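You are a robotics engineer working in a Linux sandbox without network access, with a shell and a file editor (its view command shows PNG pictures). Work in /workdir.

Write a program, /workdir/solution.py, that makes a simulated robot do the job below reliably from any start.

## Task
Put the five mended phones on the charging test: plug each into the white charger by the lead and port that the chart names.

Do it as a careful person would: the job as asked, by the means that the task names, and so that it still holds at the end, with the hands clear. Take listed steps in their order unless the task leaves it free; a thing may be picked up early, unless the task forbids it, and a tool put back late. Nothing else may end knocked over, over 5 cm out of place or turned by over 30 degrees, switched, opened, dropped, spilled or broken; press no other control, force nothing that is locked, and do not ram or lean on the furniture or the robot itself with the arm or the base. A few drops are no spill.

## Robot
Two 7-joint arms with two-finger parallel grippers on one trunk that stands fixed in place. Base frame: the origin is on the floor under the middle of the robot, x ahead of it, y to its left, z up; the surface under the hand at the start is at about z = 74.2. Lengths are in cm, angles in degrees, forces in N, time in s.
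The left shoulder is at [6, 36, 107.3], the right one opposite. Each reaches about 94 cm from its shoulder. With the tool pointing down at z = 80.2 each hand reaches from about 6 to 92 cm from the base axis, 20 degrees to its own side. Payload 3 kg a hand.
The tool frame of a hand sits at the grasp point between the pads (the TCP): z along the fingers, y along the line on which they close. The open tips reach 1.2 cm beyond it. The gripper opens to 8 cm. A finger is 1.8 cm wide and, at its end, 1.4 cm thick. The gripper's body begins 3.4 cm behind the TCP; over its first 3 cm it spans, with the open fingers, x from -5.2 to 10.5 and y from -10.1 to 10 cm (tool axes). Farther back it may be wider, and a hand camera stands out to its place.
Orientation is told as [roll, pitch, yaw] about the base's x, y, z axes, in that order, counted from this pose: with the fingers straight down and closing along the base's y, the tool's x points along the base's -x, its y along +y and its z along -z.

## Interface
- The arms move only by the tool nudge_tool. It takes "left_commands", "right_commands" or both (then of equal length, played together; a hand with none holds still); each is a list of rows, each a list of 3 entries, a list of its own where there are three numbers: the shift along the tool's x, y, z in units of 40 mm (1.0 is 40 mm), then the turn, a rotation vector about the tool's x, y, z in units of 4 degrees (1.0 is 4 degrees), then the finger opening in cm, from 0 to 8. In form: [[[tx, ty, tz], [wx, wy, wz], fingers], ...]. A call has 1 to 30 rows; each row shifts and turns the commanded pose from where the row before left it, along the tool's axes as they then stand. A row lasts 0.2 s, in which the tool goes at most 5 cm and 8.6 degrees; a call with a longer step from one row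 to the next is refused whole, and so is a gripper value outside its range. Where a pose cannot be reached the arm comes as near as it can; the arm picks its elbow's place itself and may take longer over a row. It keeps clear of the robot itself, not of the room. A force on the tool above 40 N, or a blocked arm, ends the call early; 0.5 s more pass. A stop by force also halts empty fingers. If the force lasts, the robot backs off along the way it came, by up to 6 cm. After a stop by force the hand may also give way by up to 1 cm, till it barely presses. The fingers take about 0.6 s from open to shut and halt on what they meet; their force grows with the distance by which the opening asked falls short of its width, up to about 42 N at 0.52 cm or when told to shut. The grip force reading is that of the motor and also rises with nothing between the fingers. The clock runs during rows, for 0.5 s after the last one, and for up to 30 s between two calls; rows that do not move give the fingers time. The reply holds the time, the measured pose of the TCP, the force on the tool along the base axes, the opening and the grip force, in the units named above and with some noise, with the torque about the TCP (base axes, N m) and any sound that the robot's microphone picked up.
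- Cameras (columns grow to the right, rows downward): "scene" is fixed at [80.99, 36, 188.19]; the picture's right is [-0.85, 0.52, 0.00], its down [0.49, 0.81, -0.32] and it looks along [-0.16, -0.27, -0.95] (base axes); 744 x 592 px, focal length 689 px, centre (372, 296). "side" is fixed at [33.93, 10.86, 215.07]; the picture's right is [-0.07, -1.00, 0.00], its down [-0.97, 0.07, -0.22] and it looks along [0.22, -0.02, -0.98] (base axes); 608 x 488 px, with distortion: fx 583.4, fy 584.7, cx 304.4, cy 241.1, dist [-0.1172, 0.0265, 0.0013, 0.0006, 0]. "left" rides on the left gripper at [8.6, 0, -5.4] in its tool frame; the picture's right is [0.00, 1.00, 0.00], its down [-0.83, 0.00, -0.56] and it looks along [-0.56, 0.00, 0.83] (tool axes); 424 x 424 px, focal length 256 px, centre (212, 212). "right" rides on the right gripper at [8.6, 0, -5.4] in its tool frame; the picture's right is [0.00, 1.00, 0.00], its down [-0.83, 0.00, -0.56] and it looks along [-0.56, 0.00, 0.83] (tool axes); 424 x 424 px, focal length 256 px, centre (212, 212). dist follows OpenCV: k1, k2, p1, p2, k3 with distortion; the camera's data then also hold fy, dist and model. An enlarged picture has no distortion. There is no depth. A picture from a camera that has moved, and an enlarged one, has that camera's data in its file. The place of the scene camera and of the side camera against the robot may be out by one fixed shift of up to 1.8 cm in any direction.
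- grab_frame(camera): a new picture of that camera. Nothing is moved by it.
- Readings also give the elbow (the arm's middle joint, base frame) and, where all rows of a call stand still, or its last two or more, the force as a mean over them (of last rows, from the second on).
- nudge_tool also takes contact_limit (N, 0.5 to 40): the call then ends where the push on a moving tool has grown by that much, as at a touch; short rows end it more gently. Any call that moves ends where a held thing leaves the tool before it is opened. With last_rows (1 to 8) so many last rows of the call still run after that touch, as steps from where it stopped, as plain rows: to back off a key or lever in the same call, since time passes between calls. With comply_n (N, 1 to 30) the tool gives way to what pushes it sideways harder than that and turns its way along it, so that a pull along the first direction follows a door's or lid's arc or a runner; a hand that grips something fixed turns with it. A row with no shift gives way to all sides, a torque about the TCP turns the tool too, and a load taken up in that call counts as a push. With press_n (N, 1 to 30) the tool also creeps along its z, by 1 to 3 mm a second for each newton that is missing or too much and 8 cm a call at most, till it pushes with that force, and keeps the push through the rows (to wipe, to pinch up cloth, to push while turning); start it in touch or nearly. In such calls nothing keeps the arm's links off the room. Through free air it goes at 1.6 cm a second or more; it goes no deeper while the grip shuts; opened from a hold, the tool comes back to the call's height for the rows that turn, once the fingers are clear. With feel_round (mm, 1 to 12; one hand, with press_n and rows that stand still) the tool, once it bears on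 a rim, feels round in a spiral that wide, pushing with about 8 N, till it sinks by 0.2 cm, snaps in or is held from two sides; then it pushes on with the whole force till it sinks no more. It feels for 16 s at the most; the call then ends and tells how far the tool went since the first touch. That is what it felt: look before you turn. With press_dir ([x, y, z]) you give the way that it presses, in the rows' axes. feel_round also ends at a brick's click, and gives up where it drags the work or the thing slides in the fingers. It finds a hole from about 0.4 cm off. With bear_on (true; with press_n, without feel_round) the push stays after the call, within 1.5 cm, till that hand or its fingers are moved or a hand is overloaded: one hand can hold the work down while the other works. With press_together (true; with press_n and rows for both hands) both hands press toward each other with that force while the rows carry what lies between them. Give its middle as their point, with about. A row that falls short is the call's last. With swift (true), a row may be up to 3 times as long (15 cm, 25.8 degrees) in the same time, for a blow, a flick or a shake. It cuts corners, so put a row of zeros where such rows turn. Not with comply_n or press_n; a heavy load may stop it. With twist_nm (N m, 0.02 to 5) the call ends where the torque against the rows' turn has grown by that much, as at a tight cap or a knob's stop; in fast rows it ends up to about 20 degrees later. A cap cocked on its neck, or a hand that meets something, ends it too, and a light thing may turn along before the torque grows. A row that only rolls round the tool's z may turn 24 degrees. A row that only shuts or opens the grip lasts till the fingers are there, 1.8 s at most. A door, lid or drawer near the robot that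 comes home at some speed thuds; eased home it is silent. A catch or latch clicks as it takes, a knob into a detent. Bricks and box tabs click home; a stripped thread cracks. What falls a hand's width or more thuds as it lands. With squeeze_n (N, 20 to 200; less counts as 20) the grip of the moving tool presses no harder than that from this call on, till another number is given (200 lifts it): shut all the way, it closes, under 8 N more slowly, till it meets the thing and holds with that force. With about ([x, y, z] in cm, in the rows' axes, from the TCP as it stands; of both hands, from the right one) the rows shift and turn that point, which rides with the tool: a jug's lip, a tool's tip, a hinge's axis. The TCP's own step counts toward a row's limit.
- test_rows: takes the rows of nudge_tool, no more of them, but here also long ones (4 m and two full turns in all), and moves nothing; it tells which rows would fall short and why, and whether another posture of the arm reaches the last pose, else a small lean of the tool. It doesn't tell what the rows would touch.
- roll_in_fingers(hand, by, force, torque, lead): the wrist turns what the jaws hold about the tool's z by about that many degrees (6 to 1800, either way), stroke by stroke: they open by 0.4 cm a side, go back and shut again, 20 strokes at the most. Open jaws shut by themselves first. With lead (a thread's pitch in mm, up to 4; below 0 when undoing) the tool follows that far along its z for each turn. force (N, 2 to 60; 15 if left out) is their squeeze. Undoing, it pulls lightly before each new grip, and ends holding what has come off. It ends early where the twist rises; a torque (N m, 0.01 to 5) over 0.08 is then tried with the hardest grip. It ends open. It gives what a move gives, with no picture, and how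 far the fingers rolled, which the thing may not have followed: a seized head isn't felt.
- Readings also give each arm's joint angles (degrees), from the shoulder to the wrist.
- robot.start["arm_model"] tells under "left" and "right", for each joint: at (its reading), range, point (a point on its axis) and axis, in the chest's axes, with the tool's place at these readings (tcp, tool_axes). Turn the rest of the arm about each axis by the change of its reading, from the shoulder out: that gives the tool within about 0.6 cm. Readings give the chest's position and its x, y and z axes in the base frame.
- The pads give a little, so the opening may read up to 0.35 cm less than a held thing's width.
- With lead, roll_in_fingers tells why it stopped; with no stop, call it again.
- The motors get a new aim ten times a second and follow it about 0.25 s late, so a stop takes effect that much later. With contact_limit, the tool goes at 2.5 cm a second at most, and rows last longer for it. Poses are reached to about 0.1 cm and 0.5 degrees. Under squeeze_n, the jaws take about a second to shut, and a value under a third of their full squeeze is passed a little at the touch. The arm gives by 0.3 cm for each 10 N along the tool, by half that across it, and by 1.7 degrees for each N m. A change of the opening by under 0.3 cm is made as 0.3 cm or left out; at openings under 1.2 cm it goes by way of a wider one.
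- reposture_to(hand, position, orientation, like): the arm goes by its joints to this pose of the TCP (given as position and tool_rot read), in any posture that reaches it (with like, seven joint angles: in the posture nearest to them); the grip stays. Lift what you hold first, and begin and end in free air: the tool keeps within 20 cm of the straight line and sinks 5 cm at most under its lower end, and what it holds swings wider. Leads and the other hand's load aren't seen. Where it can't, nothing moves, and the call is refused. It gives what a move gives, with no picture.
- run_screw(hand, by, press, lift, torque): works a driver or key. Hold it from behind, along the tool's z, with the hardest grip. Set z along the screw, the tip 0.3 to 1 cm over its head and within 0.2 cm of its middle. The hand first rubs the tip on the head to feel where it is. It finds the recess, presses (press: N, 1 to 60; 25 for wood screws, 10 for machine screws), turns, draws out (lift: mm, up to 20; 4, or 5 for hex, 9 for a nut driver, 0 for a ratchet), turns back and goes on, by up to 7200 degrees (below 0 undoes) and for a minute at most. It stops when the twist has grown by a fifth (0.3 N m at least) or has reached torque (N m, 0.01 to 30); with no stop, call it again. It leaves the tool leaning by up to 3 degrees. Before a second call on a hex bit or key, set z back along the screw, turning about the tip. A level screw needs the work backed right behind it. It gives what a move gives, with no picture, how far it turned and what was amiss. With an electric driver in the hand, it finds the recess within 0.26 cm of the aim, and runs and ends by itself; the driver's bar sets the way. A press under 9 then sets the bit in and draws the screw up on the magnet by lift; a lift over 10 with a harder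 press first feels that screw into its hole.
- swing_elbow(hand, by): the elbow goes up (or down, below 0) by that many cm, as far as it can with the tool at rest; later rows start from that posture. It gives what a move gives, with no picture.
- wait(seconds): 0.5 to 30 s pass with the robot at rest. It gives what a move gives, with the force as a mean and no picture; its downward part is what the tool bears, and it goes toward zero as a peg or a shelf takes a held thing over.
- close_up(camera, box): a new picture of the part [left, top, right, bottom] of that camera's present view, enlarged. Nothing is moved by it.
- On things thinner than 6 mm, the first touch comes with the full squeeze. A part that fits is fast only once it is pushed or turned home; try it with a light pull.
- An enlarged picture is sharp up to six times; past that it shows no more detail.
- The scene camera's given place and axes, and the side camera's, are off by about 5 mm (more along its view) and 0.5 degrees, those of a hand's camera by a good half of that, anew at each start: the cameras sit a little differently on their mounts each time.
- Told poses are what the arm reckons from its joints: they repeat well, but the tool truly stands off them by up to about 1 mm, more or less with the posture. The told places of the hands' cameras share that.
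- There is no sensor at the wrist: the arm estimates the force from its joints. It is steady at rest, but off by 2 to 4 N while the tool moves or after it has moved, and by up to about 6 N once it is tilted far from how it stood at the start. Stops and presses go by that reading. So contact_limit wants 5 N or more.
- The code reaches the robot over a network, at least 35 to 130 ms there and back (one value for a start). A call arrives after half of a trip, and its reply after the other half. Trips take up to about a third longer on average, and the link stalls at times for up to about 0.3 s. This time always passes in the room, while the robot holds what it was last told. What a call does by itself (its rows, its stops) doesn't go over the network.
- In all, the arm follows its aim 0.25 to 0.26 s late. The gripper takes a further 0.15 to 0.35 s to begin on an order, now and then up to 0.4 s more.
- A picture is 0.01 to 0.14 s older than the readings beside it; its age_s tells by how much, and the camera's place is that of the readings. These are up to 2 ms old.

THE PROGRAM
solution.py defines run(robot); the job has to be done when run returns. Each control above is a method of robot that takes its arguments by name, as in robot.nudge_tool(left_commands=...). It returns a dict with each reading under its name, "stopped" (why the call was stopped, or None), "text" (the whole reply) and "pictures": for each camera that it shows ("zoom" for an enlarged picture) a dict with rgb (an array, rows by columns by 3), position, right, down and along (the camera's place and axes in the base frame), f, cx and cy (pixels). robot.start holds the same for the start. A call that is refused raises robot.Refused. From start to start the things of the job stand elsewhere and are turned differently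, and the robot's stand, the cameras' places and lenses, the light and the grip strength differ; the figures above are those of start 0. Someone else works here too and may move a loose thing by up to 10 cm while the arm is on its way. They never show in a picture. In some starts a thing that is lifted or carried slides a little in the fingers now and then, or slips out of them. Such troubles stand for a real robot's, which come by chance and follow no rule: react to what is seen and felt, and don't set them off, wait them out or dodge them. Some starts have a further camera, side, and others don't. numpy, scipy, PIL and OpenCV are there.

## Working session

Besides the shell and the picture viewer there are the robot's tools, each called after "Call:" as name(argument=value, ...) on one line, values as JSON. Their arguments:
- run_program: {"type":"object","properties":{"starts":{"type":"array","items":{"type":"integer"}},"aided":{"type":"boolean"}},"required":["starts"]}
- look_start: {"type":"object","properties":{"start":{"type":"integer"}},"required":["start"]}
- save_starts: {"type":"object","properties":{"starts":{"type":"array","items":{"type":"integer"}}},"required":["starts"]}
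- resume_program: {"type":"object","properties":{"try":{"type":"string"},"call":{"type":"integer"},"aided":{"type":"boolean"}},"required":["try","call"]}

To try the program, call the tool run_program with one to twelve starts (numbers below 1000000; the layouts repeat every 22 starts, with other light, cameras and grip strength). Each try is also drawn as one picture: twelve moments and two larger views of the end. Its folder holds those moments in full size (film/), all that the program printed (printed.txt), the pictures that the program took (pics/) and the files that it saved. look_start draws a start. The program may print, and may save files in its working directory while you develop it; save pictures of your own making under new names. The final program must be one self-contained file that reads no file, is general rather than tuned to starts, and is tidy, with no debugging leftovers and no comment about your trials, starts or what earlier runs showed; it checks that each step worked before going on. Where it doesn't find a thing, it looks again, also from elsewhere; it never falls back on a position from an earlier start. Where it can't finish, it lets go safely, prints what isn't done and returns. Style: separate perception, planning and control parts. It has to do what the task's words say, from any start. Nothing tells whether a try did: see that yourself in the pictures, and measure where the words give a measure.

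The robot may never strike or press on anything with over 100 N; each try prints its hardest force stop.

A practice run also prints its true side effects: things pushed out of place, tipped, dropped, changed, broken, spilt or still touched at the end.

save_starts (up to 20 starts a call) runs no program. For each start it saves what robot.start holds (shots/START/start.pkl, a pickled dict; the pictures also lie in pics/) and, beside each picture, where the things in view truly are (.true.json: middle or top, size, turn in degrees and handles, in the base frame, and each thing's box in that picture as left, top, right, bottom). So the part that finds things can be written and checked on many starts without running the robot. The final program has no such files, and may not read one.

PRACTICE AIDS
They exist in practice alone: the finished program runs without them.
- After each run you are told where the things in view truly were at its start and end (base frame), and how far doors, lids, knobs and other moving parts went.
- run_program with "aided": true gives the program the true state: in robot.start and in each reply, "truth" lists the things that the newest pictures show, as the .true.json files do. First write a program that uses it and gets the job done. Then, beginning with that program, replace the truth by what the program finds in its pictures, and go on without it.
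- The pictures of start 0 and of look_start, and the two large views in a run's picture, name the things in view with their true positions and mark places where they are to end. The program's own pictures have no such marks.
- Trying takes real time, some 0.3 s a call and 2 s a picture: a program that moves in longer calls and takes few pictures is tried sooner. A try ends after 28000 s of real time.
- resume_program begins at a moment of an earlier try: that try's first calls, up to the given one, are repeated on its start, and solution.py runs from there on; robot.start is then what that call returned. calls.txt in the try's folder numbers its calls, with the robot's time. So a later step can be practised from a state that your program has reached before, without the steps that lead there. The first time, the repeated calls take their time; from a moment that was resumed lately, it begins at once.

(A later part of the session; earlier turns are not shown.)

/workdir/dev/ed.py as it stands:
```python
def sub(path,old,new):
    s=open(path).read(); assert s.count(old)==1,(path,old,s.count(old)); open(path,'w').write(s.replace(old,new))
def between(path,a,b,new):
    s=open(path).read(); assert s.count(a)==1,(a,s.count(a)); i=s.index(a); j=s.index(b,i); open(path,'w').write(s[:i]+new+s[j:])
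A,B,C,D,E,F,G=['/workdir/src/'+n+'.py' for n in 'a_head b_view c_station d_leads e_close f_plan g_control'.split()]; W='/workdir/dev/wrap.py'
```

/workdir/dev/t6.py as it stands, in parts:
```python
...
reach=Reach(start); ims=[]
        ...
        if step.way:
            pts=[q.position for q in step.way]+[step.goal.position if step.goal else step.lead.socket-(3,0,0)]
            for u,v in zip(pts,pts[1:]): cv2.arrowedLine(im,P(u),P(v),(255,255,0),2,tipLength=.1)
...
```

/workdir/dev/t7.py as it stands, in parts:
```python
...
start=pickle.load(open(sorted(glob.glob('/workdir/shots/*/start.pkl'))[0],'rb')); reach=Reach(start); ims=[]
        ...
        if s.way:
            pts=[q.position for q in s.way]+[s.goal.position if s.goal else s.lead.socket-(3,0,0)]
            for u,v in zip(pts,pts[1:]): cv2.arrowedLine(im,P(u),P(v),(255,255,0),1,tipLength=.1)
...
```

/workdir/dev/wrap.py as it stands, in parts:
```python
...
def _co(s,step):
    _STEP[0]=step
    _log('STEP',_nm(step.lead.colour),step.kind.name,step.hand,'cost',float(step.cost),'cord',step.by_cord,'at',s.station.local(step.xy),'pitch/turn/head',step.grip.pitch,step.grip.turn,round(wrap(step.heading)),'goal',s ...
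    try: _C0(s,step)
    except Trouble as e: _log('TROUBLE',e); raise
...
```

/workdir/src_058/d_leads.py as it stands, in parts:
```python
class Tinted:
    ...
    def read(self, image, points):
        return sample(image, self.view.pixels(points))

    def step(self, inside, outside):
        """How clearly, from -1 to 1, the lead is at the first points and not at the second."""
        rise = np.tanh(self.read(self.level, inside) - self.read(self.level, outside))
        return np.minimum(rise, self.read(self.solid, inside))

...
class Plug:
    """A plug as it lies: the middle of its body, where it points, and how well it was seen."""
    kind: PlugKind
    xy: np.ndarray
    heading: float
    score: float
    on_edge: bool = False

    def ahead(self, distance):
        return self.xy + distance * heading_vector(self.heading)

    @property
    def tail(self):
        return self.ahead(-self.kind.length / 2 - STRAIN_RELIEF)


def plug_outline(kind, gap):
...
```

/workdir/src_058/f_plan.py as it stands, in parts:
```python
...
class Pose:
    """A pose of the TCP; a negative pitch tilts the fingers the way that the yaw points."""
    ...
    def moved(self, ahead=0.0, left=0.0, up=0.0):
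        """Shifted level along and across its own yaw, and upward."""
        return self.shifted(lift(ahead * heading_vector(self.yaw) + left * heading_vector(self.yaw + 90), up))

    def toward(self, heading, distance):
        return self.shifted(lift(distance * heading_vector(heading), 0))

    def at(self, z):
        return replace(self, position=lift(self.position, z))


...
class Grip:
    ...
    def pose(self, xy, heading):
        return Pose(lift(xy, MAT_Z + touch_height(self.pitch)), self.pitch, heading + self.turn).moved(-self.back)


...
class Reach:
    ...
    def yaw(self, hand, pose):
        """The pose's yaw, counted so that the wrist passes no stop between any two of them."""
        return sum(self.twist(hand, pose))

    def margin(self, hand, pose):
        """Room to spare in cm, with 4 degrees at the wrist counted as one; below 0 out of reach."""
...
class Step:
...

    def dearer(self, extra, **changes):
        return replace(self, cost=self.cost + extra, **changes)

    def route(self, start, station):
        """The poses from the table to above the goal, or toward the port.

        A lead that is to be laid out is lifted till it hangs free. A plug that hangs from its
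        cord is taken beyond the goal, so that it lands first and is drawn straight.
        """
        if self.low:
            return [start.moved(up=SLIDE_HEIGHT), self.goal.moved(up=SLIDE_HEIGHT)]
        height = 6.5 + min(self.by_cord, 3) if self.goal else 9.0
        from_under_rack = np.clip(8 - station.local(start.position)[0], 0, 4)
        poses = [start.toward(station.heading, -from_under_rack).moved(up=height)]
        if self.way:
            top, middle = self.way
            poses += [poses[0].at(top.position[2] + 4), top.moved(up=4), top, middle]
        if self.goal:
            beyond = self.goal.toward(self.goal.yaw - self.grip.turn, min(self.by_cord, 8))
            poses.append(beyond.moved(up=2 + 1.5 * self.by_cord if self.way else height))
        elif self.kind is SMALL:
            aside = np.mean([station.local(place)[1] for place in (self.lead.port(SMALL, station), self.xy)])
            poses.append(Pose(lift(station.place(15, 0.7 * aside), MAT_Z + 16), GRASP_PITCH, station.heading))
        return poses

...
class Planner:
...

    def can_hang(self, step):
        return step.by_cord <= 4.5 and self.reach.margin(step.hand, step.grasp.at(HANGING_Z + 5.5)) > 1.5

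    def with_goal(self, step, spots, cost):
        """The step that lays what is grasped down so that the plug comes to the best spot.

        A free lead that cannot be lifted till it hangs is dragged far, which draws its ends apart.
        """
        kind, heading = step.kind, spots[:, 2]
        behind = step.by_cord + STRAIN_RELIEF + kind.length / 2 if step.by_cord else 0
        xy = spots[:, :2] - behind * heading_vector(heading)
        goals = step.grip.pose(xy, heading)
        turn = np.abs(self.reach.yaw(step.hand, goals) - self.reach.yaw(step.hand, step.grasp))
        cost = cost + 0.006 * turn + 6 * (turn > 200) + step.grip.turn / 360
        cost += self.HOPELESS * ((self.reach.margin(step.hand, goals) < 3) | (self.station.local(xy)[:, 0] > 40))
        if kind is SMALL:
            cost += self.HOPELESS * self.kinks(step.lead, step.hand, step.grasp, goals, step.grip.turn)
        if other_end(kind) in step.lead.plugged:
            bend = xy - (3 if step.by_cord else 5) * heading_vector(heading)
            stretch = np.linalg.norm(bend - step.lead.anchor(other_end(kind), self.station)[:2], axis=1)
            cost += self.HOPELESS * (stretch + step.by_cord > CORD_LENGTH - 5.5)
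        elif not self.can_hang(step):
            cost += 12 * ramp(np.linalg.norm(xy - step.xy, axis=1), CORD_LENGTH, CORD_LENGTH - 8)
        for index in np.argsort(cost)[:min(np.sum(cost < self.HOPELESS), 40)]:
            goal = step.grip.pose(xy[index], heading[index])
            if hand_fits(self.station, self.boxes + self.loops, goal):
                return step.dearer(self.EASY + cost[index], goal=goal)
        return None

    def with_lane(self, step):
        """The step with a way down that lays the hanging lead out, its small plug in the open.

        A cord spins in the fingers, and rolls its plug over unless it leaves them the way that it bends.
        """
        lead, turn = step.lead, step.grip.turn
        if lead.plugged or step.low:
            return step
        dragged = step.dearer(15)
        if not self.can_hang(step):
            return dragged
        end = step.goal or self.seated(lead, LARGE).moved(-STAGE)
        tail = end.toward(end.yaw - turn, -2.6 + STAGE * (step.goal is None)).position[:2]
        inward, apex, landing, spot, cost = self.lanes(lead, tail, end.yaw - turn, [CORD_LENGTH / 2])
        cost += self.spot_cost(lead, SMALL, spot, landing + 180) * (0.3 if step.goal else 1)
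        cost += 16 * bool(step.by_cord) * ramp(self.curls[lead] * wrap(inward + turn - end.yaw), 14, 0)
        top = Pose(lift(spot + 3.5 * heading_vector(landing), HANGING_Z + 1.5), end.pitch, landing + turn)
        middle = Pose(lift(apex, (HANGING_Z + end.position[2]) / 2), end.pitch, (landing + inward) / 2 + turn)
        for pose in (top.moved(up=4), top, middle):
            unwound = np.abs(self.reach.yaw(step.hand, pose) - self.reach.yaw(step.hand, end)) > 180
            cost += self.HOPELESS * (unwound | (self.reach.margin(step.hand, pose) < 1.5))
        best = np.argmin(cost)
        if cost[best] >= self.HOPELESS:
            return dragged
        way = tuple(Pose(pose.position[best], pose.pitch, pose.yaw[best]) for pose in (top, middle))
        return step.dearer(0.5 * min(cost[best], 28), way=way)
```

View /workdir/v/t.png

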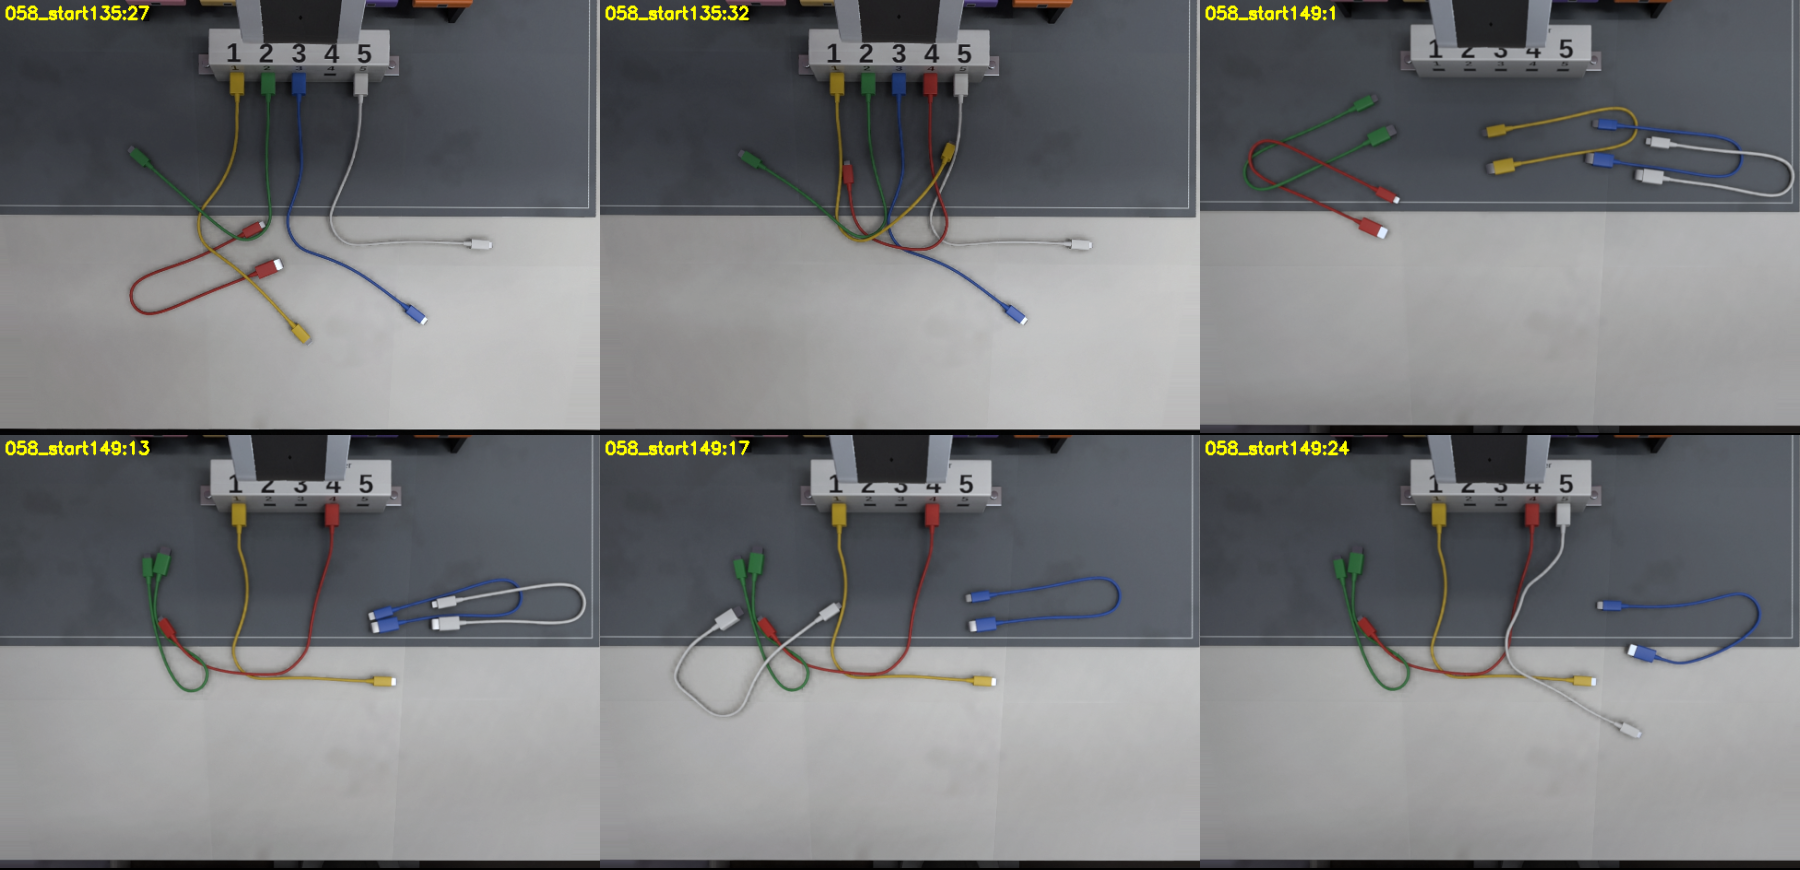

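```bash
cd /workdir; cat > /tmp/e3.py <<'E'
exec(open('/workdir/dev/ed.py').read())
sub(F,'''        poses = [start.toward(station.heading, -from_under_rack).moved(up=height)]
        if self.way:
            top, middle = self.way
            poses += [poses[0].at(top.position[2] + 4), top.moved(up=4), top, middle]
''','''        poses = [start.toward(station.heading, -from_under_rack).moved(up=height), *self.way]
''')
sub(F,'''    def dearer(self, extra''','''    @property
    def can_hang(self):
        return self.by_cord <= 4.5

    def dearer(self, extra''')
between(F,'    def can_hang(self, step):','    def with_goal(','')
sub(F,'elif not self.can_hang(step):','elif not step.can_hang:')
sub(F,'        if not self.can_hang(step):\n','        if not step.can_hang:\n')
sub(F,'''        way = tuple(Pose(pose.position[best], pose.pitch, pose.yaw[best]) for pose in (top, middle))
        return step.dearer(0.5 * min(cost[best], 28), way=way)''','''        top, middle = (Pose(pose.position[best], pose.pitch, pose.yaw[best]) for pose in (top, middle))
        lifted = step.route(step.grasp, self.station)[0]
        rises = [lifted.at(top.position[2] + 4 - short) for short in (0, 7, 14, 21)]
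        rise = next((pose for pose in rises if self.reach.margin(step.hand, pose) > 1.5), lifted)
        extra = 0.5 * min(cost[best], 28) + 0.2 * (top.position[2] + 4 - rise.position[2])
        return step.dearer(extra, way=(rise, top.moved(up=4), top, middle))''')
sub(W,"for p in step.way]","for p in step.way[2:]],*([round(step.way[0].position[2])] if step.way and step.way[0].position[2]<114 else [])")
E
python /tmp/e3.py; sed -i 's/for q in s.way\]/for q in s.way[2:]]/' dev/t7.py; sed -i 's/for q in step.way\]/for q in step.way[2:]]/' dev/t6.py
OMP_NUM_THREADS=1 python dev/t6.py 058_start135:1 058_start135:8 058_start135:27 058_start149:24 | cut -c1-150; grep -hE "STEP \w+ large.*cord [0-4]\.. .*way \[\]" runs/05[28]*/log.txt | cut -c1-120
```

```text
058_start135:1 8.2s 2.3s -> yellow r c8.0 cord0.0 p0 t0 goal [16. 23.] 72
     green burden 0.0 rank 18.0 curl -1.0 None | green l c12.2 cord2.0 p-15 t0 goal [13. 30.] -115
     red burden 0.0 rank 15.5 curl -1.0 red l c0.4 cord0.0 p-15 t0 IN | red l c8.4 cord0.0 p-15 t0 goal [36.  1.] -69
     yellow burden 0.0 rank 0.0 curl 1.0 None | yellow r c8.0 cord0.0 p0 t0 goal [16. 23.] 72
     white burden 0.0 rank 18.0 curl 1.0 white r c0.0 cord0.0 p-15 t0 IN | white r c8.0 cord0.0 p-15 t0 goal [32. -8.] 52
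     blue burden 0.0 rank 10.0 curl 1.0 None | blue r c8.8 cord0.0 p0 t0 goal [ 14. -20.] 102
058_start135:8 7.3s 1.2s -> blue r c18.4 cord0.0 p0 t0 goal [17. -1.] 102
     green burden 0.0 rank 18.0 curl -1.0 None | green l c11.6 cord2.0 p-15 t0 goal [13. 26.] -112
     red burden 1.0 rank 15.8 curl -1.0 red l c1.7 cord0.0 p-15 t0 IN | red l c11.3 cord0.0 p-15 t0 goal [16. 18.] -0
     white burden 0.0 rank 18.0 curl 1.0 white l c0.0 cord0.0 p-15 t0 IN | white l c8.0 cord0.0 p-15 t0 goal [32. -8.] 51
     blue burden 0.0 rank 9.8 curl 1.0 None | blue r c8.6 cord0.0 p0 t0 goal [17. -1.] 102
058_start135:27 6.2s 0.0s -> red l c26.3 cord0.0 p-15 t0 IN
     red burden 1.0 rank 15.6 curl -1.0 red l c1.7 cord0.0 p-15 t0 IN | red l c11.0 cord0.0 p-15 t0 goal [ 16. -15.] -0
058_start149:24 7.0s 2.6s -> blue l c26.0 cord0.0 p-15 t0 IN
     green burden 1.4 rank 15.5 curl 1.0 green l c42.0 cord0.0 p-15 t0 IN | green l c25.6 cord12.0 p-15 t0 goal [ 30. -17.] 40
     blue burden 0.0 rank 18.0 curl 1.0 blue l c0.0 cord0.0 p-15 t0 IN | blue l c9.8 cord0.0 p-15 t0 goal [ 16. -24.] -0
[287 547s] STEP red large left cost 37.23 cord 0.0 at [28.3, 4.01] pitch/turn/head -15.0 0.0 -68 goal None way []
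[276 538s] STEP blue large left cost 33.0 cord 0.0 at [22.26, -17.38] pitch/turn/head -15.0 0.0 73 goal None way []
```

```bash
cd /workdir; ls; wc -l src/*; cat dev/build.sh; diff -r src src_058
```

```text
dev
pics
runs
shots
solution.py
src
src_020
src_024
src_025
src_033
src_037
src_040
src_041
src_046
src_052
src_058
start0
v
   140 src/a_head.py
   134 src/b_view.py
   211 src/c_station.py
   309 src/d_leads.py
   124 src/e_close.py
   649 src/f_plan.py
   589 src/g_control.py
  2156 total
#!/bin/bash
# build.sh [dev]
cd /workdir; cat src/[a-z]_*.py > solution.py
[ "$1" = dev ] && cat dev/wrap.py >> solution.py
python -c "import ast;ast.parse(open('solution.py').read())" && python -m pyflakes solution.py 2>/dev/null | head; wc -l solution.py
diff -r src/f_plan.py src_058/f_plan.py
334,337d333
<     @property
<     def can_hang(self):
<         return self.by_cord <= 4.5
< 
351c347,350
<         poses = [start.toward(station.heading, -from_under_rack).moved(up=height), *self.way]
---
>         poses = [start.toward(station.heading, -from_under_rack).moved(up=height)]
>         if self.way:
>             top, middle = self.way
>             poses += [poses[0].at(top.position[2] + 4), top.moved(up=4), top, middle]
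593a593,595
>     def can_hang(self, step):
>         return step.by_cord <= 4.5 and self.reach.margin(step.hand, step.grasp.at(HANGING_Z + 5.5)) > 1.5
> 
612c614
<         elif not step.can_hang:
---
>         elif not self.can_hang(step):
629c631
<         if not step.can_hang:
---
>         if not self.can_hang(step):
644,649c646,647
<         top, middle = (Pose(pose.position[best], pose.pitch, pose.yaw[best]) for pose in (top, middle))
<         lifted = step.route(step.grasp, self.station)[0]
<         rises = [lifted.at(top.position[2] + 4 - short) for short in (0, 7, 14, 21)]
<         rise = next((pose for pose in rises if self.reach.margin(step.hand, pose) > 1.5), lifted)
<         extra = 0.5 * min(cost[best], 28) + 0.2 * (top.position[2] + 4 - rise.position[2])
<         return step.dearer(extra, way=(rise, top.moved(up=4), top, middle))
---
>         way = tuple(Pose(pose.position[best], pose.pitch, pose.yaw[best]) for pose in (top, middle))
>         return step.dearer(0.5 * min(cost[best], 28), way=way)
```

```bash
cd /workdir; cat src/a_head.py src/b_view.py src/c_station.py
```

```text
"""Plug the five mended phones into the test charger as the chart says.

The program reads the chart, puts the large plug of every lead into its port of the
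charger and then the other plug into its phone, and checks all ten at the end.  A plug
that the hand cannot get at is first laid somewhere better.

Lengths are in cm, angles in degrees, and places are in the base frame.
"""
import re
from dataclasses import dataclass, field, replace
from functools import cached_property
from itertools import combinations, product

import cv2
import numpy as np
from scipy import optimize
from scipy.spatial import cKDTree
from scipy.spatial.transform import Rotation

HANDS = ("left", "right")
LEADS = 5

# Sizes of the equipment.
MAT_Z = 74.2
MAT_THICKNESS = 0.2
CORD_THICKNESS = 0.35
CORD_LENGTH = 30.0
CORD_STEP = 0.5
STRAIN_RELIEF = 1.0
PHONE_TOP = MAT_Z + 6.3
CHARGER_TOP = MAT_Z + 4.1
PHONE_THICKNESS = 0.9

# Outlines, measured from the phones' front ends: far side, near side, half the length.
RACK = (-16.0, 0.2, 19.6)
CHARGER = (1.4, 5.7, 9.3)
CHARGER_FEET = (2.0, 5.0, 11.7)
MAT_EDGE = 22.0
LEFT_WALL = 55.0


@dataclass(frozen=True)
class PlugKind:
    """The moulded body of a plug, the metal that stands out of it, the push it takes (N), and its ports."""
    name: str
    length: float
    width: float
    height: float
    metal: float
    push: float
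    port_z: float
    ports: tuple

    @property
    def shapes(self):
        """How such a plug may lie: flat, and on its edge too if it is narrow."""
        on_edge = replace(self, width=self.height, height=self.width)
        return (self, on_edge) if self.width < 2 * self.height else (self,)


LARGE = PlugKind("large", 2.4, 1.6, 0.8, 0.9, 24.0, MAT_Z + 2.2, ((1.32, 0.56),))
SMALL = PlugKind("small", 2.1, 1.2, 0.7, 0.65, 21.0, MAT_Z + 5.85, ((0.82, 0.29), (0.95, 0.355)))
KINDS = (LARGE, SMALL)


def other_end(kind):
    return SMALL if kind is LARGE else LARGE


def from_large(kind, length):
    """A length of cord from the plug of that kind, counted from the large one."""
    return length if kind is LARGE else CORD_LENGTH - length


class Trouble(Exception):
    """A step did not work out."""


def heading_vector(heading):
    """The level unit vector, or vectors, with that heading."""
    angle = np.radians(heading)
    return np.stack([np.cos(angle), np.sin(angle)], axis=-1)


def heading_of(vector):
    return float(np.degrees(np.arctan2(vector[1], vector[0])))


def wrap(angle):
    return (angle + 180.0) % 360.0 - 180.0


def ramp(value, low, high):
    """Rises from 0 at low to 1 at high."""
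    return np.clip((value - low) / (high - low), 0, 1)


def lift(xy, z):
    """Points of the plane, put at a height."""
    xy = np.asarray(xy, float)[..., :2]
    return np.concatenate([xy, np.broadcast_to(z, xy.shape[:-1])[..., None]], axis=-1)


def placed(local, xy, heading):
    """Level (ahead, left) offsets, set down at places with headings: places by offsets by 2."""
    ahead, left = (heading_vector(heading + turn)[..., None, :] for turn in (0, 90))
    return np.asarray(xy)[..., None, :2] + local[:, :1] * ahead + local[:, 1:2] * left


def tool_axes(pitch, yaw, roll=0.0):
    """The tool's x, y and z, as columns; the roll is about the level line that the yaw points along."""
    turn = Rotation.from_euler("yxz", [pitch, roll, yaw], degrees=True)
    return turn.as_matrix() @ np.diag([-1.0, 1.0, -1.0])


def grid(*ranges):
    """All combinations of the given values, one to a row."""
    return np.stack(np.meshgrid(*ranges, indexing="ij"), axis=-1).reshape(-1, len(ranges))


def span(half, step):
    count = int(round(half / step))
    return np.arange(-count, count + 1) * step


def distances(points, others):
    """How far each point is from the nearest of the others; endless if there are none."""
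    return cKDTree(others).query(points)[0]


def climb(score, start, stages):
    """Search ever finer grids round the best point; a stage lists (half, step) per axis."""
    best, value = np.asarray(start, float), -np.inf
    for stage in stages:
        trials = best + grid(*(span(half, step) for half, step in stage))
        values = score(trials)
        best, value = trials[np.argmax(values)], float(np.max(values))
    return best, value


# ======================================================================== perception

def sample(image, pixels):
    """The image's values at (column, row) pairs."""
    flat = np.asarray(pixels, np.float32).reshape(-1, 2)
    padded = np.pad(flat, ((0, -len(flat) % 512), (0, 0))).reshape(-1, 512, 2)
    values = cv2.remap(image, padded, None, cv2.INTER_LINEAR, borderMode=cv2.BORDER_REPLICATE)
    values = values.reshape((-1,) + image.shape[2:])[:len(flat)]
    return values.reshape(np.shape(pixels)[:-1] + image.shape[2:])


def blur(image, sigma):
    return cv2.GaussianBlur(image, (0, 0), sigma)


def disc(diameter):
    size = int(round(diameter)) | 1
    return cv2.getStructuringElement(cv2.MORPH_ELLIPSE, (size, size))


def stroke(length, heading):
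    half = int(length / 2)
    mask = np.zeros((2 * half + 1,) * 2, np.uint8)
    mask[tuple(half + np.round(np.outer(heading_vector(heading), span(half, 1))).astype(int))] = 1
    return mask


def blobs(mask, least):
    """The (column, row) pairs of each connected part with at least that many pixels."""
    count, labels, stats, _ = cv2.connectedComponentsWithStats(mask.astype(np.uint8))
    found = []
    for label in range(1, count):
        left, top, width, height, area = stats[label]
        if area >= least:
            rows, columns = np.nonzero(labels[top:top + height, left:left + width] == label)
            found.append(np.column_stack([columns + left, rows + top]))
    return found


def chroma(rgb):
    """Colour as a complex number: its angle is the hue and its size the saturation."""
    red, green, blue = np.moveaxis(np.asarray(rgb), -1, 0)
    return (red - (green + blue) / 2 + 0.866j * (green - blue)) / (np.max(rgb, axis=-1) + 0.06)


def log_grey(rgb):
    return np.log(np.mean(rgb, axis=-1) + 0.04).astype(np.float32)


def white_of(rgb):
    """The colour cast of a picture, from its bright and nearly grey parts."""
    pixels = rgb[::3, ::3].reshape(-1, 3)
    pixels = pixels[(np.abs(chroma(pixels)) < 0.3) & (pixels.max(axis=1) < 0.98)]
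    pixels = pixels[pixels.sum(axis=1) >= np.percentile(pixels.sum(axis=1), 80)]
    return np.median(pixels / pixels.mean(axis=1, keepdims=True), axis=0)


@dataclass
class View:
    """A picture with its camera; the rows of axes are right, down and along."""
    rgb: np.ndarray
    position: np.ndarray
    axes: np.ndarray
    focal: float
    centre: np.ndarray

    @classmethod
    def of(cls, picture):
        return cls(np.asarray(picture["rgb"], np.float32) / 255,
                   np.array(picture["position"], float),
                   np.array([picture[key] for key in ("right", "down", "along")], float),
                   float(picture["f"]), np.array([picture["cx"], picture["cy"]]) - 0.5)

    @classmethod
    def joined(cls, whole, tiles):
        """One sharp view from enlarged parts, each brought to the exposure of the whole."""
        zoom = tiles[0].focal / whole.focal
        size = np.round(np.array(whole.rgb.shape[1::-1]) * zoom).astype(int)
        rgb = cv2.resize(whole.rgb, tuple(size), interpolation=cv2.INTER_CUBIC)
        centre = (whole.centre + 0.5) * zoom - 0.5
        for tile in tiles:
            left, top = np.maximum(np.round(centre - tile.centre).astype(int), 0)
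            part = rgb[top:top + tile.rgb.shape[0], left:left + tile.rgb.shape[1]]
            fine = tile.rgb[:part.shape[0], :part.shape[1]]
            ratio = (part[::4, ::4] + 0.01) / (fine[::4, ::4] + 0.01)
            part[:] = fine * np.median(ratio.reshape(-1, 3), axis=0)
        return cls(np.clip(rgb, 0, None), whole.position, whole.axes, tiles[0].focal, centre)

    @cached_property
    def smooth(self):
        return blur(self.rgb, 0.9)

    @cached_property
    def colour(self):
        return chroma(self.smooth).astype(np.complex64)

    def pixels(self, points):
        local = (np.asarray(points, float) - self.position) @ self.axes.T
        return self.centre + self.focal * local[..., :2] / np.maximum(local[..., 2:], 0.1)

    def rays(self, pixels):
        return lift((np.asarray(pixels, float) - self.centre) / self.focal, 1.0) @ self.axes

    def shows(self, points):
        pixels = self.pixels(points)
        return np.all((pixels >= 0) & (pixels < self.rgb.shape[1::-1]), axis=-1)

    def at_height(self, points, z):
        """Where the lines of sight through those points meet another height."""
        rays = np.asarray(points, float) - self.position
        return self.position + rays * (z - self.position[2]) / rays[..., 2:]


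class Plan:
    """A view redrawn from straight above for one height: rows run along x, columns along y."""

    def __init__(self, view, z, low, high, scale):
        self.view, self.z, self.low, self.scale = view, z, np.asarray(low, float), scale
        xs, ys = (np.arange(a, b, 1 / scale) for a, b in zip(low, high))
        self.xy = grid(xs, ys).reshape(len(xs), len(ys), 2)
        points = lift(self.xy, z)
        self.seen = view.shows(points)
        self.rgb = sample(view.rgb, view.pixels(points))

    def pixels(self, xy):
        return ((np.asarray(xy)[..., :2] - self.low) * self.scale)[..., ::-1]

    def places(self, pixels):
        return np.asarray(pixels)[..., ::-1] / self.scale + self.low

    def read(self, image, xy):
        return sample(image, self.pixels(xy))


CAMERA_PLACE = np.array([8.6, 0.0, -5.4])
CAMERA_AXES = np.array([[0, 1, 0], [-0.8273, 0, -0.5618], [-0.5618, 0, 0.8273]])


def in_tool_frame(view, camera_place):
    """The view of a hand's camera, with places counted in that hand's tool frame."""
    return View(view.rgb, camera_place, CAMERA_AXES, view.focal, view.centre)


def find_camera_place(view, opening):
    """Where a hand's camera truly sits on the tool, from the outline of the black pads."""
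    near, far, thickness, top, tip = 0.88, -0.84, 0.934, -0.538, 0.977
    edges = []
    for side in (-1, 1):
        for z in np.linspace(top + 0.2, tip - 0.25, 10):
            edges.append(((near, side * (opening / 2 + thickness), z), (0, side, 0)))
        for y in opening / 2 + np.linspace(0.3, 0.7, 5):
            edges.append(((near, side * y, tip), (0, 0, 1)))
            edges.append(((far, side * y, top), (0, 0, -1)))
    points, outward = np.array(edges).transpose(1, 0, 2)
    view = in_tool_frame(view, CAMERA_PLACE)
    grey = blur(log_grey(view.rgb), 1.0)

    def contrast(shifts, gap):
        moved = points - (shifts @ CAMERA_AXES)[:, None]
        outside = sample(grey, view.pixels(moved + gap * outward))
        return np.tanh(1.5 * (outside - sample(grey, view.pixels(moved - gap * outward)))).mean(axis=1)

    rough, score = climb(lambda s: contrast(s, 0.06), np.zeros(3), [[(0.8, 0.05), (0.8, 0.05), (1.4, 0.1)]])
    shift, _ = climb(lambda s: contrast(s, 0.02), rough, [[(0.08, 0.01), (0.08, 0.01), (0.2, 0.02)]])
    if score < 0.55:
        raise Trouble("the finger pads do not show clearly")
    return CAMERA_PLACE + shift @ CAMERA_AXES


@dataclass
class Phone:
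    """The middle of a phone's front end, and the phone's colour."""
    front: np.ndarray
    colour: np.ndarray


@dataclass
class Station:
    """The rack of phones with the charger before it; its heading points into the ports."""
    origin: np.ndarray
    heading: float
    phones: list

    def local(self, xy):
        """Base places as (out, aside): how far before the phones, and how far to the left."""
        offset = np.asarray(xy, float)[..., :2] - self.origin
        return np.stack([-offset @ heading_vector(self.heading),
                         offset @ heading_vector(self.heading + 90)], axis=-1)

    def place(self, out, aside):
        return (self.origin - np.multiply.outer(out, heading_vector(self.heading))
                + np.multiply.outer(aside, heading_vector(self.heading + 90)))

    def gaps(self, boxes, points):
        """How far each point keeps beside each box (far, near, right, left, top); below 0 over it."""
        out, aside = np.moveaxis(self.local(points), -1, 0)[..., None]
        far, near, right, left, _ = np.reshape(boxes, (-1, 5)).T
        return np.maximum.reduce([far - out, out - near, right - aside, aside - left])


def evenly_in_line(points, tolerance):
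    """Whether points, taken in their order, stand in a straight and evenly spaced row."""
    index = np.arange(len(points))
    step, first = np.polyfit(index, points, 1)
    return np.abs(first + index[:, None] * step - points).max() < tolerance


def find_phone_front(view, colour, near, heading):
    """The middle of a phone's front end, from where its colour begins; None if it does not."""
    along = span(3.5, 0.02)
    strip = placed(grid(along, np.array([-2.2, -1.9, -1.6, -1.3, 1.3, 1.6, 1.9, 2.2])), near, heading)
    seen = chroma(sample(view.smooth, view.pixels(lift(strip, PHONE_TOP - PHONE_THICKNESS + 0.1))))
    alike = (np.abs(seen - chroma(colour)) < 0.55 * abs(chroma(colour))).reshape(len(along), -1)
    rise = np.cumsum(0.5 - alike.mean(axis=1))
    edge = np.argmax(rise)
    if rise[edge] < 8 or rise[edge] - rise[-1] < 8:
        return None
    return near + along[edge] * heading_vector(heading)


def find_station(view):
    """Find the row of phones by their coloured backs."""
    plan = Plan(view, PHONE_TOP, view.position[:2] + (-5, -45), view.position[:2] + (65, 45), 8)
    rgb = blur(plan.rgb, 0.8)
    colour = chroma(rgb)
    change = sum(np.abs(slope) for slope in np.gradient(colour))
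    backs = plan.seen & (np.abs(colour) > 0.22) & (rgb.max(axis=-1) > 0.2 * np.percentile(rgb, 95))
    cores = cv2.morphologyEx((backs & (change < 0.07)).astype(np.uint8), cv2.MORPH_OPEN, disc(15))
    cores = cv2.morphologyEx(cores, cv2.MORPH_CLOSE, np.ones((37, 1), np.uint8))
    phones = []
    for blob in blobs(cores, 15 * plan.scale ** 2):
        xy = plan.places(blob)
        length, width = np.percentile(xy, 99, axis=0) - np.percentile(xy, 1, axis=0)
        if not (4.5 < width < 7.8 and length < 16):
            continue
        painted = blob[backs[blob[:, 1], blob[:, 0]]]
        tint = np.median(rgb[painted[:, 1], painted[:, 0]], axis=0)
        middle = np.median(xy[:, 1])
        front = find_phone_front(view, tint, np.array([xy[:, 0].min(), middle]), 0.0)
        if front is not None:
            phones.append(Phone(front, tint))
    for first in phones:
        row = [phone for phone in phones if abs(phone.front[0] - first.front[0]) < 5
               and -0.1 < first.front[1] - phone.front[1] < 34]
        row.sort(key=lambda phone: -phone.front[1])
        fronts = np.array([phone.front for phone in row])
        if len(row) == LEADS and evenly_in_line(fronts[:, 1:], 1.0):
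            slopes = [(a[0] - b[0]) / (a[1] - b[1]) for a, b in combinations(fronts, 2)]
            slope, middle = np.median(slopes), fronts[:, 1].mean()
            origin = [np.median(fronts[:, 0] - slope * (fronts[:, 1] - middle)), middle]
            return Station(np.array(origin), -np.degrees(np.arctan(slope)), row)
    raise Trouble("the five phones are not in view")


def ink_of(grey, size):
    """How much darker each pixel is than the paper to its left and right, from 0 to 1."""
    paper = cv2.morphologyEx(grey, cv2.MORPH_CLOSE, np.ones((1, size), np.uint8))
    return 1 - grey / np.maximum(paper, 1e-3), paper


def glyph(blob):
    """An upright printed sign, brought to one size so that signs can be compared."""
    blob = blob - blob.min(axis=0)
    patch = np.zeros(blob.max(axis=0)[::-1] + 1, np.float32)
    patch[blob[:, 1], blob[:, 0]] = 1
    patch = blur(cv2.resize(patch, (24, 32), interpolation=cv2.INTER_AREA), 1.5)
    return (patch - patch.mean()).ravel() / np.linalg.norm(patch - patch.mean())


def find_charger_numbers(view, station):
    """The numbers on the charger's top: the glyph of each and the place of the port under it."""
    scale, number_to_face = 25, 1.45
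    outs, asides = np.arange(0, 10, 1 / scale), np.arange(14, -14, -1 / scale)
    xy = station.place(outs[:, None], asides[None, :])
    grey = blur(sample(view.rgb, view.pixels(lift(xy, CHARGER_TOP))).mean(axis=-1), 1.0)
    ink, paper = ink_of(grey, 2 * scale + 1)
    signs = [blob for blob in blobs((ink > 0.42) & (paper > 0.7 * np.percentile(paper, 92)), 150)
             if 1.2 < np.ptp(blob[:, 1]) / scale < 2.8 and 0.5 < np.ptp(blob[:, 0]) / scale < 2.2]
    signs = sorted(sorted(signs, key=len)[-LEADS:], key=lambda blob: blob[0, 0])
    middles = np.array([(blob.min(axis=0) + blob.max(axis=0)) / 2 / scale for blob in signs])
    if len(signs) < LEADS or not evenly_in_line(middles, 0.4):
        raise Trouble("the numbers on the charger cannot be read")
    step, first = np.polyfit(np.arange(LEADS), middles, 1)
    middles = first + np.arange(LEADS)[:, None] * step
    ports = station.place(middles[:, 1] + number_to_face, asides[0] - middles[:, 0])
    return [glyph(blob) for blob in signs], lift(ports, LARGE.port_z)


def find_chart_marks(rgb):
    """The coloured marks printed on white: upright ones for phones, lying ones for leads."""
    saturation, grey = np.abs(chroma(rgb)), rgb.mean(axis=-1)
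    white = (saturation < 0.16) & (grey > 0.6 * np.percentile(grey, 97))
    coloured = cv2.morphologyEx((saturation > 0.24).astype(np.uint8), cv2.MORPH_OPEN, disc(5))
    upright, lying = [], []
    for blob in blobs(coloured, 80):
        low, high = blob.min(axis=0), blob.max(axis=0)
        width, height = high - low
        rim = cv2.convexHull(blob)[:, 0] - blob.mean(axis=0)
        rim = blob.mean(axis=0) + rim * (1 + 5 / np.linalg.norm(rim, axis=1, keepdims=True))
        if len(blob) < 3000 and sample(white.astype(np.float32), rim).mean() > 0.6:
            if height > 0.9 * width:
                upright.append(blob)
            elif width > 1.8 * height:
                lying.append(blob)
    return upright, lying


def read_chart(view):
    """The rows of the chart, each as (phone's colour, lead's colour, glyph of the port)."""
    rgb = blur(np.ascontiguousarray(view.rgb[::-1, ::-1]), 0.8)
    upright, lying = find_chart_marks(rgb)
    swatches = np.array(sorted((blob.mean(axis=0) for blob in upright), key=lambda p: p[1]))
    if len(swatches) != LEADS or not evenly_in_line(swatches, 12):
        raise Trouble("the rows of the chart are not in view")
    pitch = np.linalg.norm(swatches[-1] - swatches[0]) / (LEADS - 1)
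    found, printed = list(swatches), [(0, row) for row in range(LEADS)]
    for blob in lying:
        across = np.linalg.svd(blob - blob.mean(axis=0), full_matrices=False)[2][1]
        misses = np.abs((blob.mean(axis=0) - swatches) @ across)
        if misses.min() < 0.4 * pitch:
            found.append(blob.mean(axis=0))
            printed.append((1, np.argmin(misses)))
    if len(set(printed)) < 2 * LEADS - 1:
        raise Trouble("the leads on the chart cannot be made out")
    to_picture = cv2.findHomography(np.float32(printed), np.float32(found))[0]

    def cell(columns, rows):
        points = grid(rows, columns)[None, :, ::-1].copy()
        pixels = cv2.perspectiveTransform(points, to_picture)
        return sample(rgb, pixels).reshape(len(rows), len(columns), 3)

    rows = []
    for row in range(LEADS):
        phone, lead = (np.median(cell(x + span(0.02, 0.01), row + span(0.06, 0.03)), axis=(0, 1))
                       for x in (0, 1))
        ink, _ = ink_of(cell(np.arange(1.55, 2.2, 0.004), row + span(0.7, 0.018)).mean(axis=-1), 55)
        marks = cv2.morphologyEx((ink > 0.45).astype(np.uint8), cv2.MORPH_OPEN, np.ones((4, 2)))
        signs = [blob for blob in blobs(marks, 150) if 0.45 < np.ptp(blob[:, 1]) * 0.018 < 1.0
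                 and abs(blob[:, 1].mean() / len(ink) - 0.5) < 0.2 and np.ptp(blob[:, 0]) < 50]
        if not signs:
            raise Trouble("a port's number on the chart cannot be read")
        rows.append((phone, lead, glyph(max(signs, key=lambda blob: blob[:, 0].mean()))))
    return rows
```

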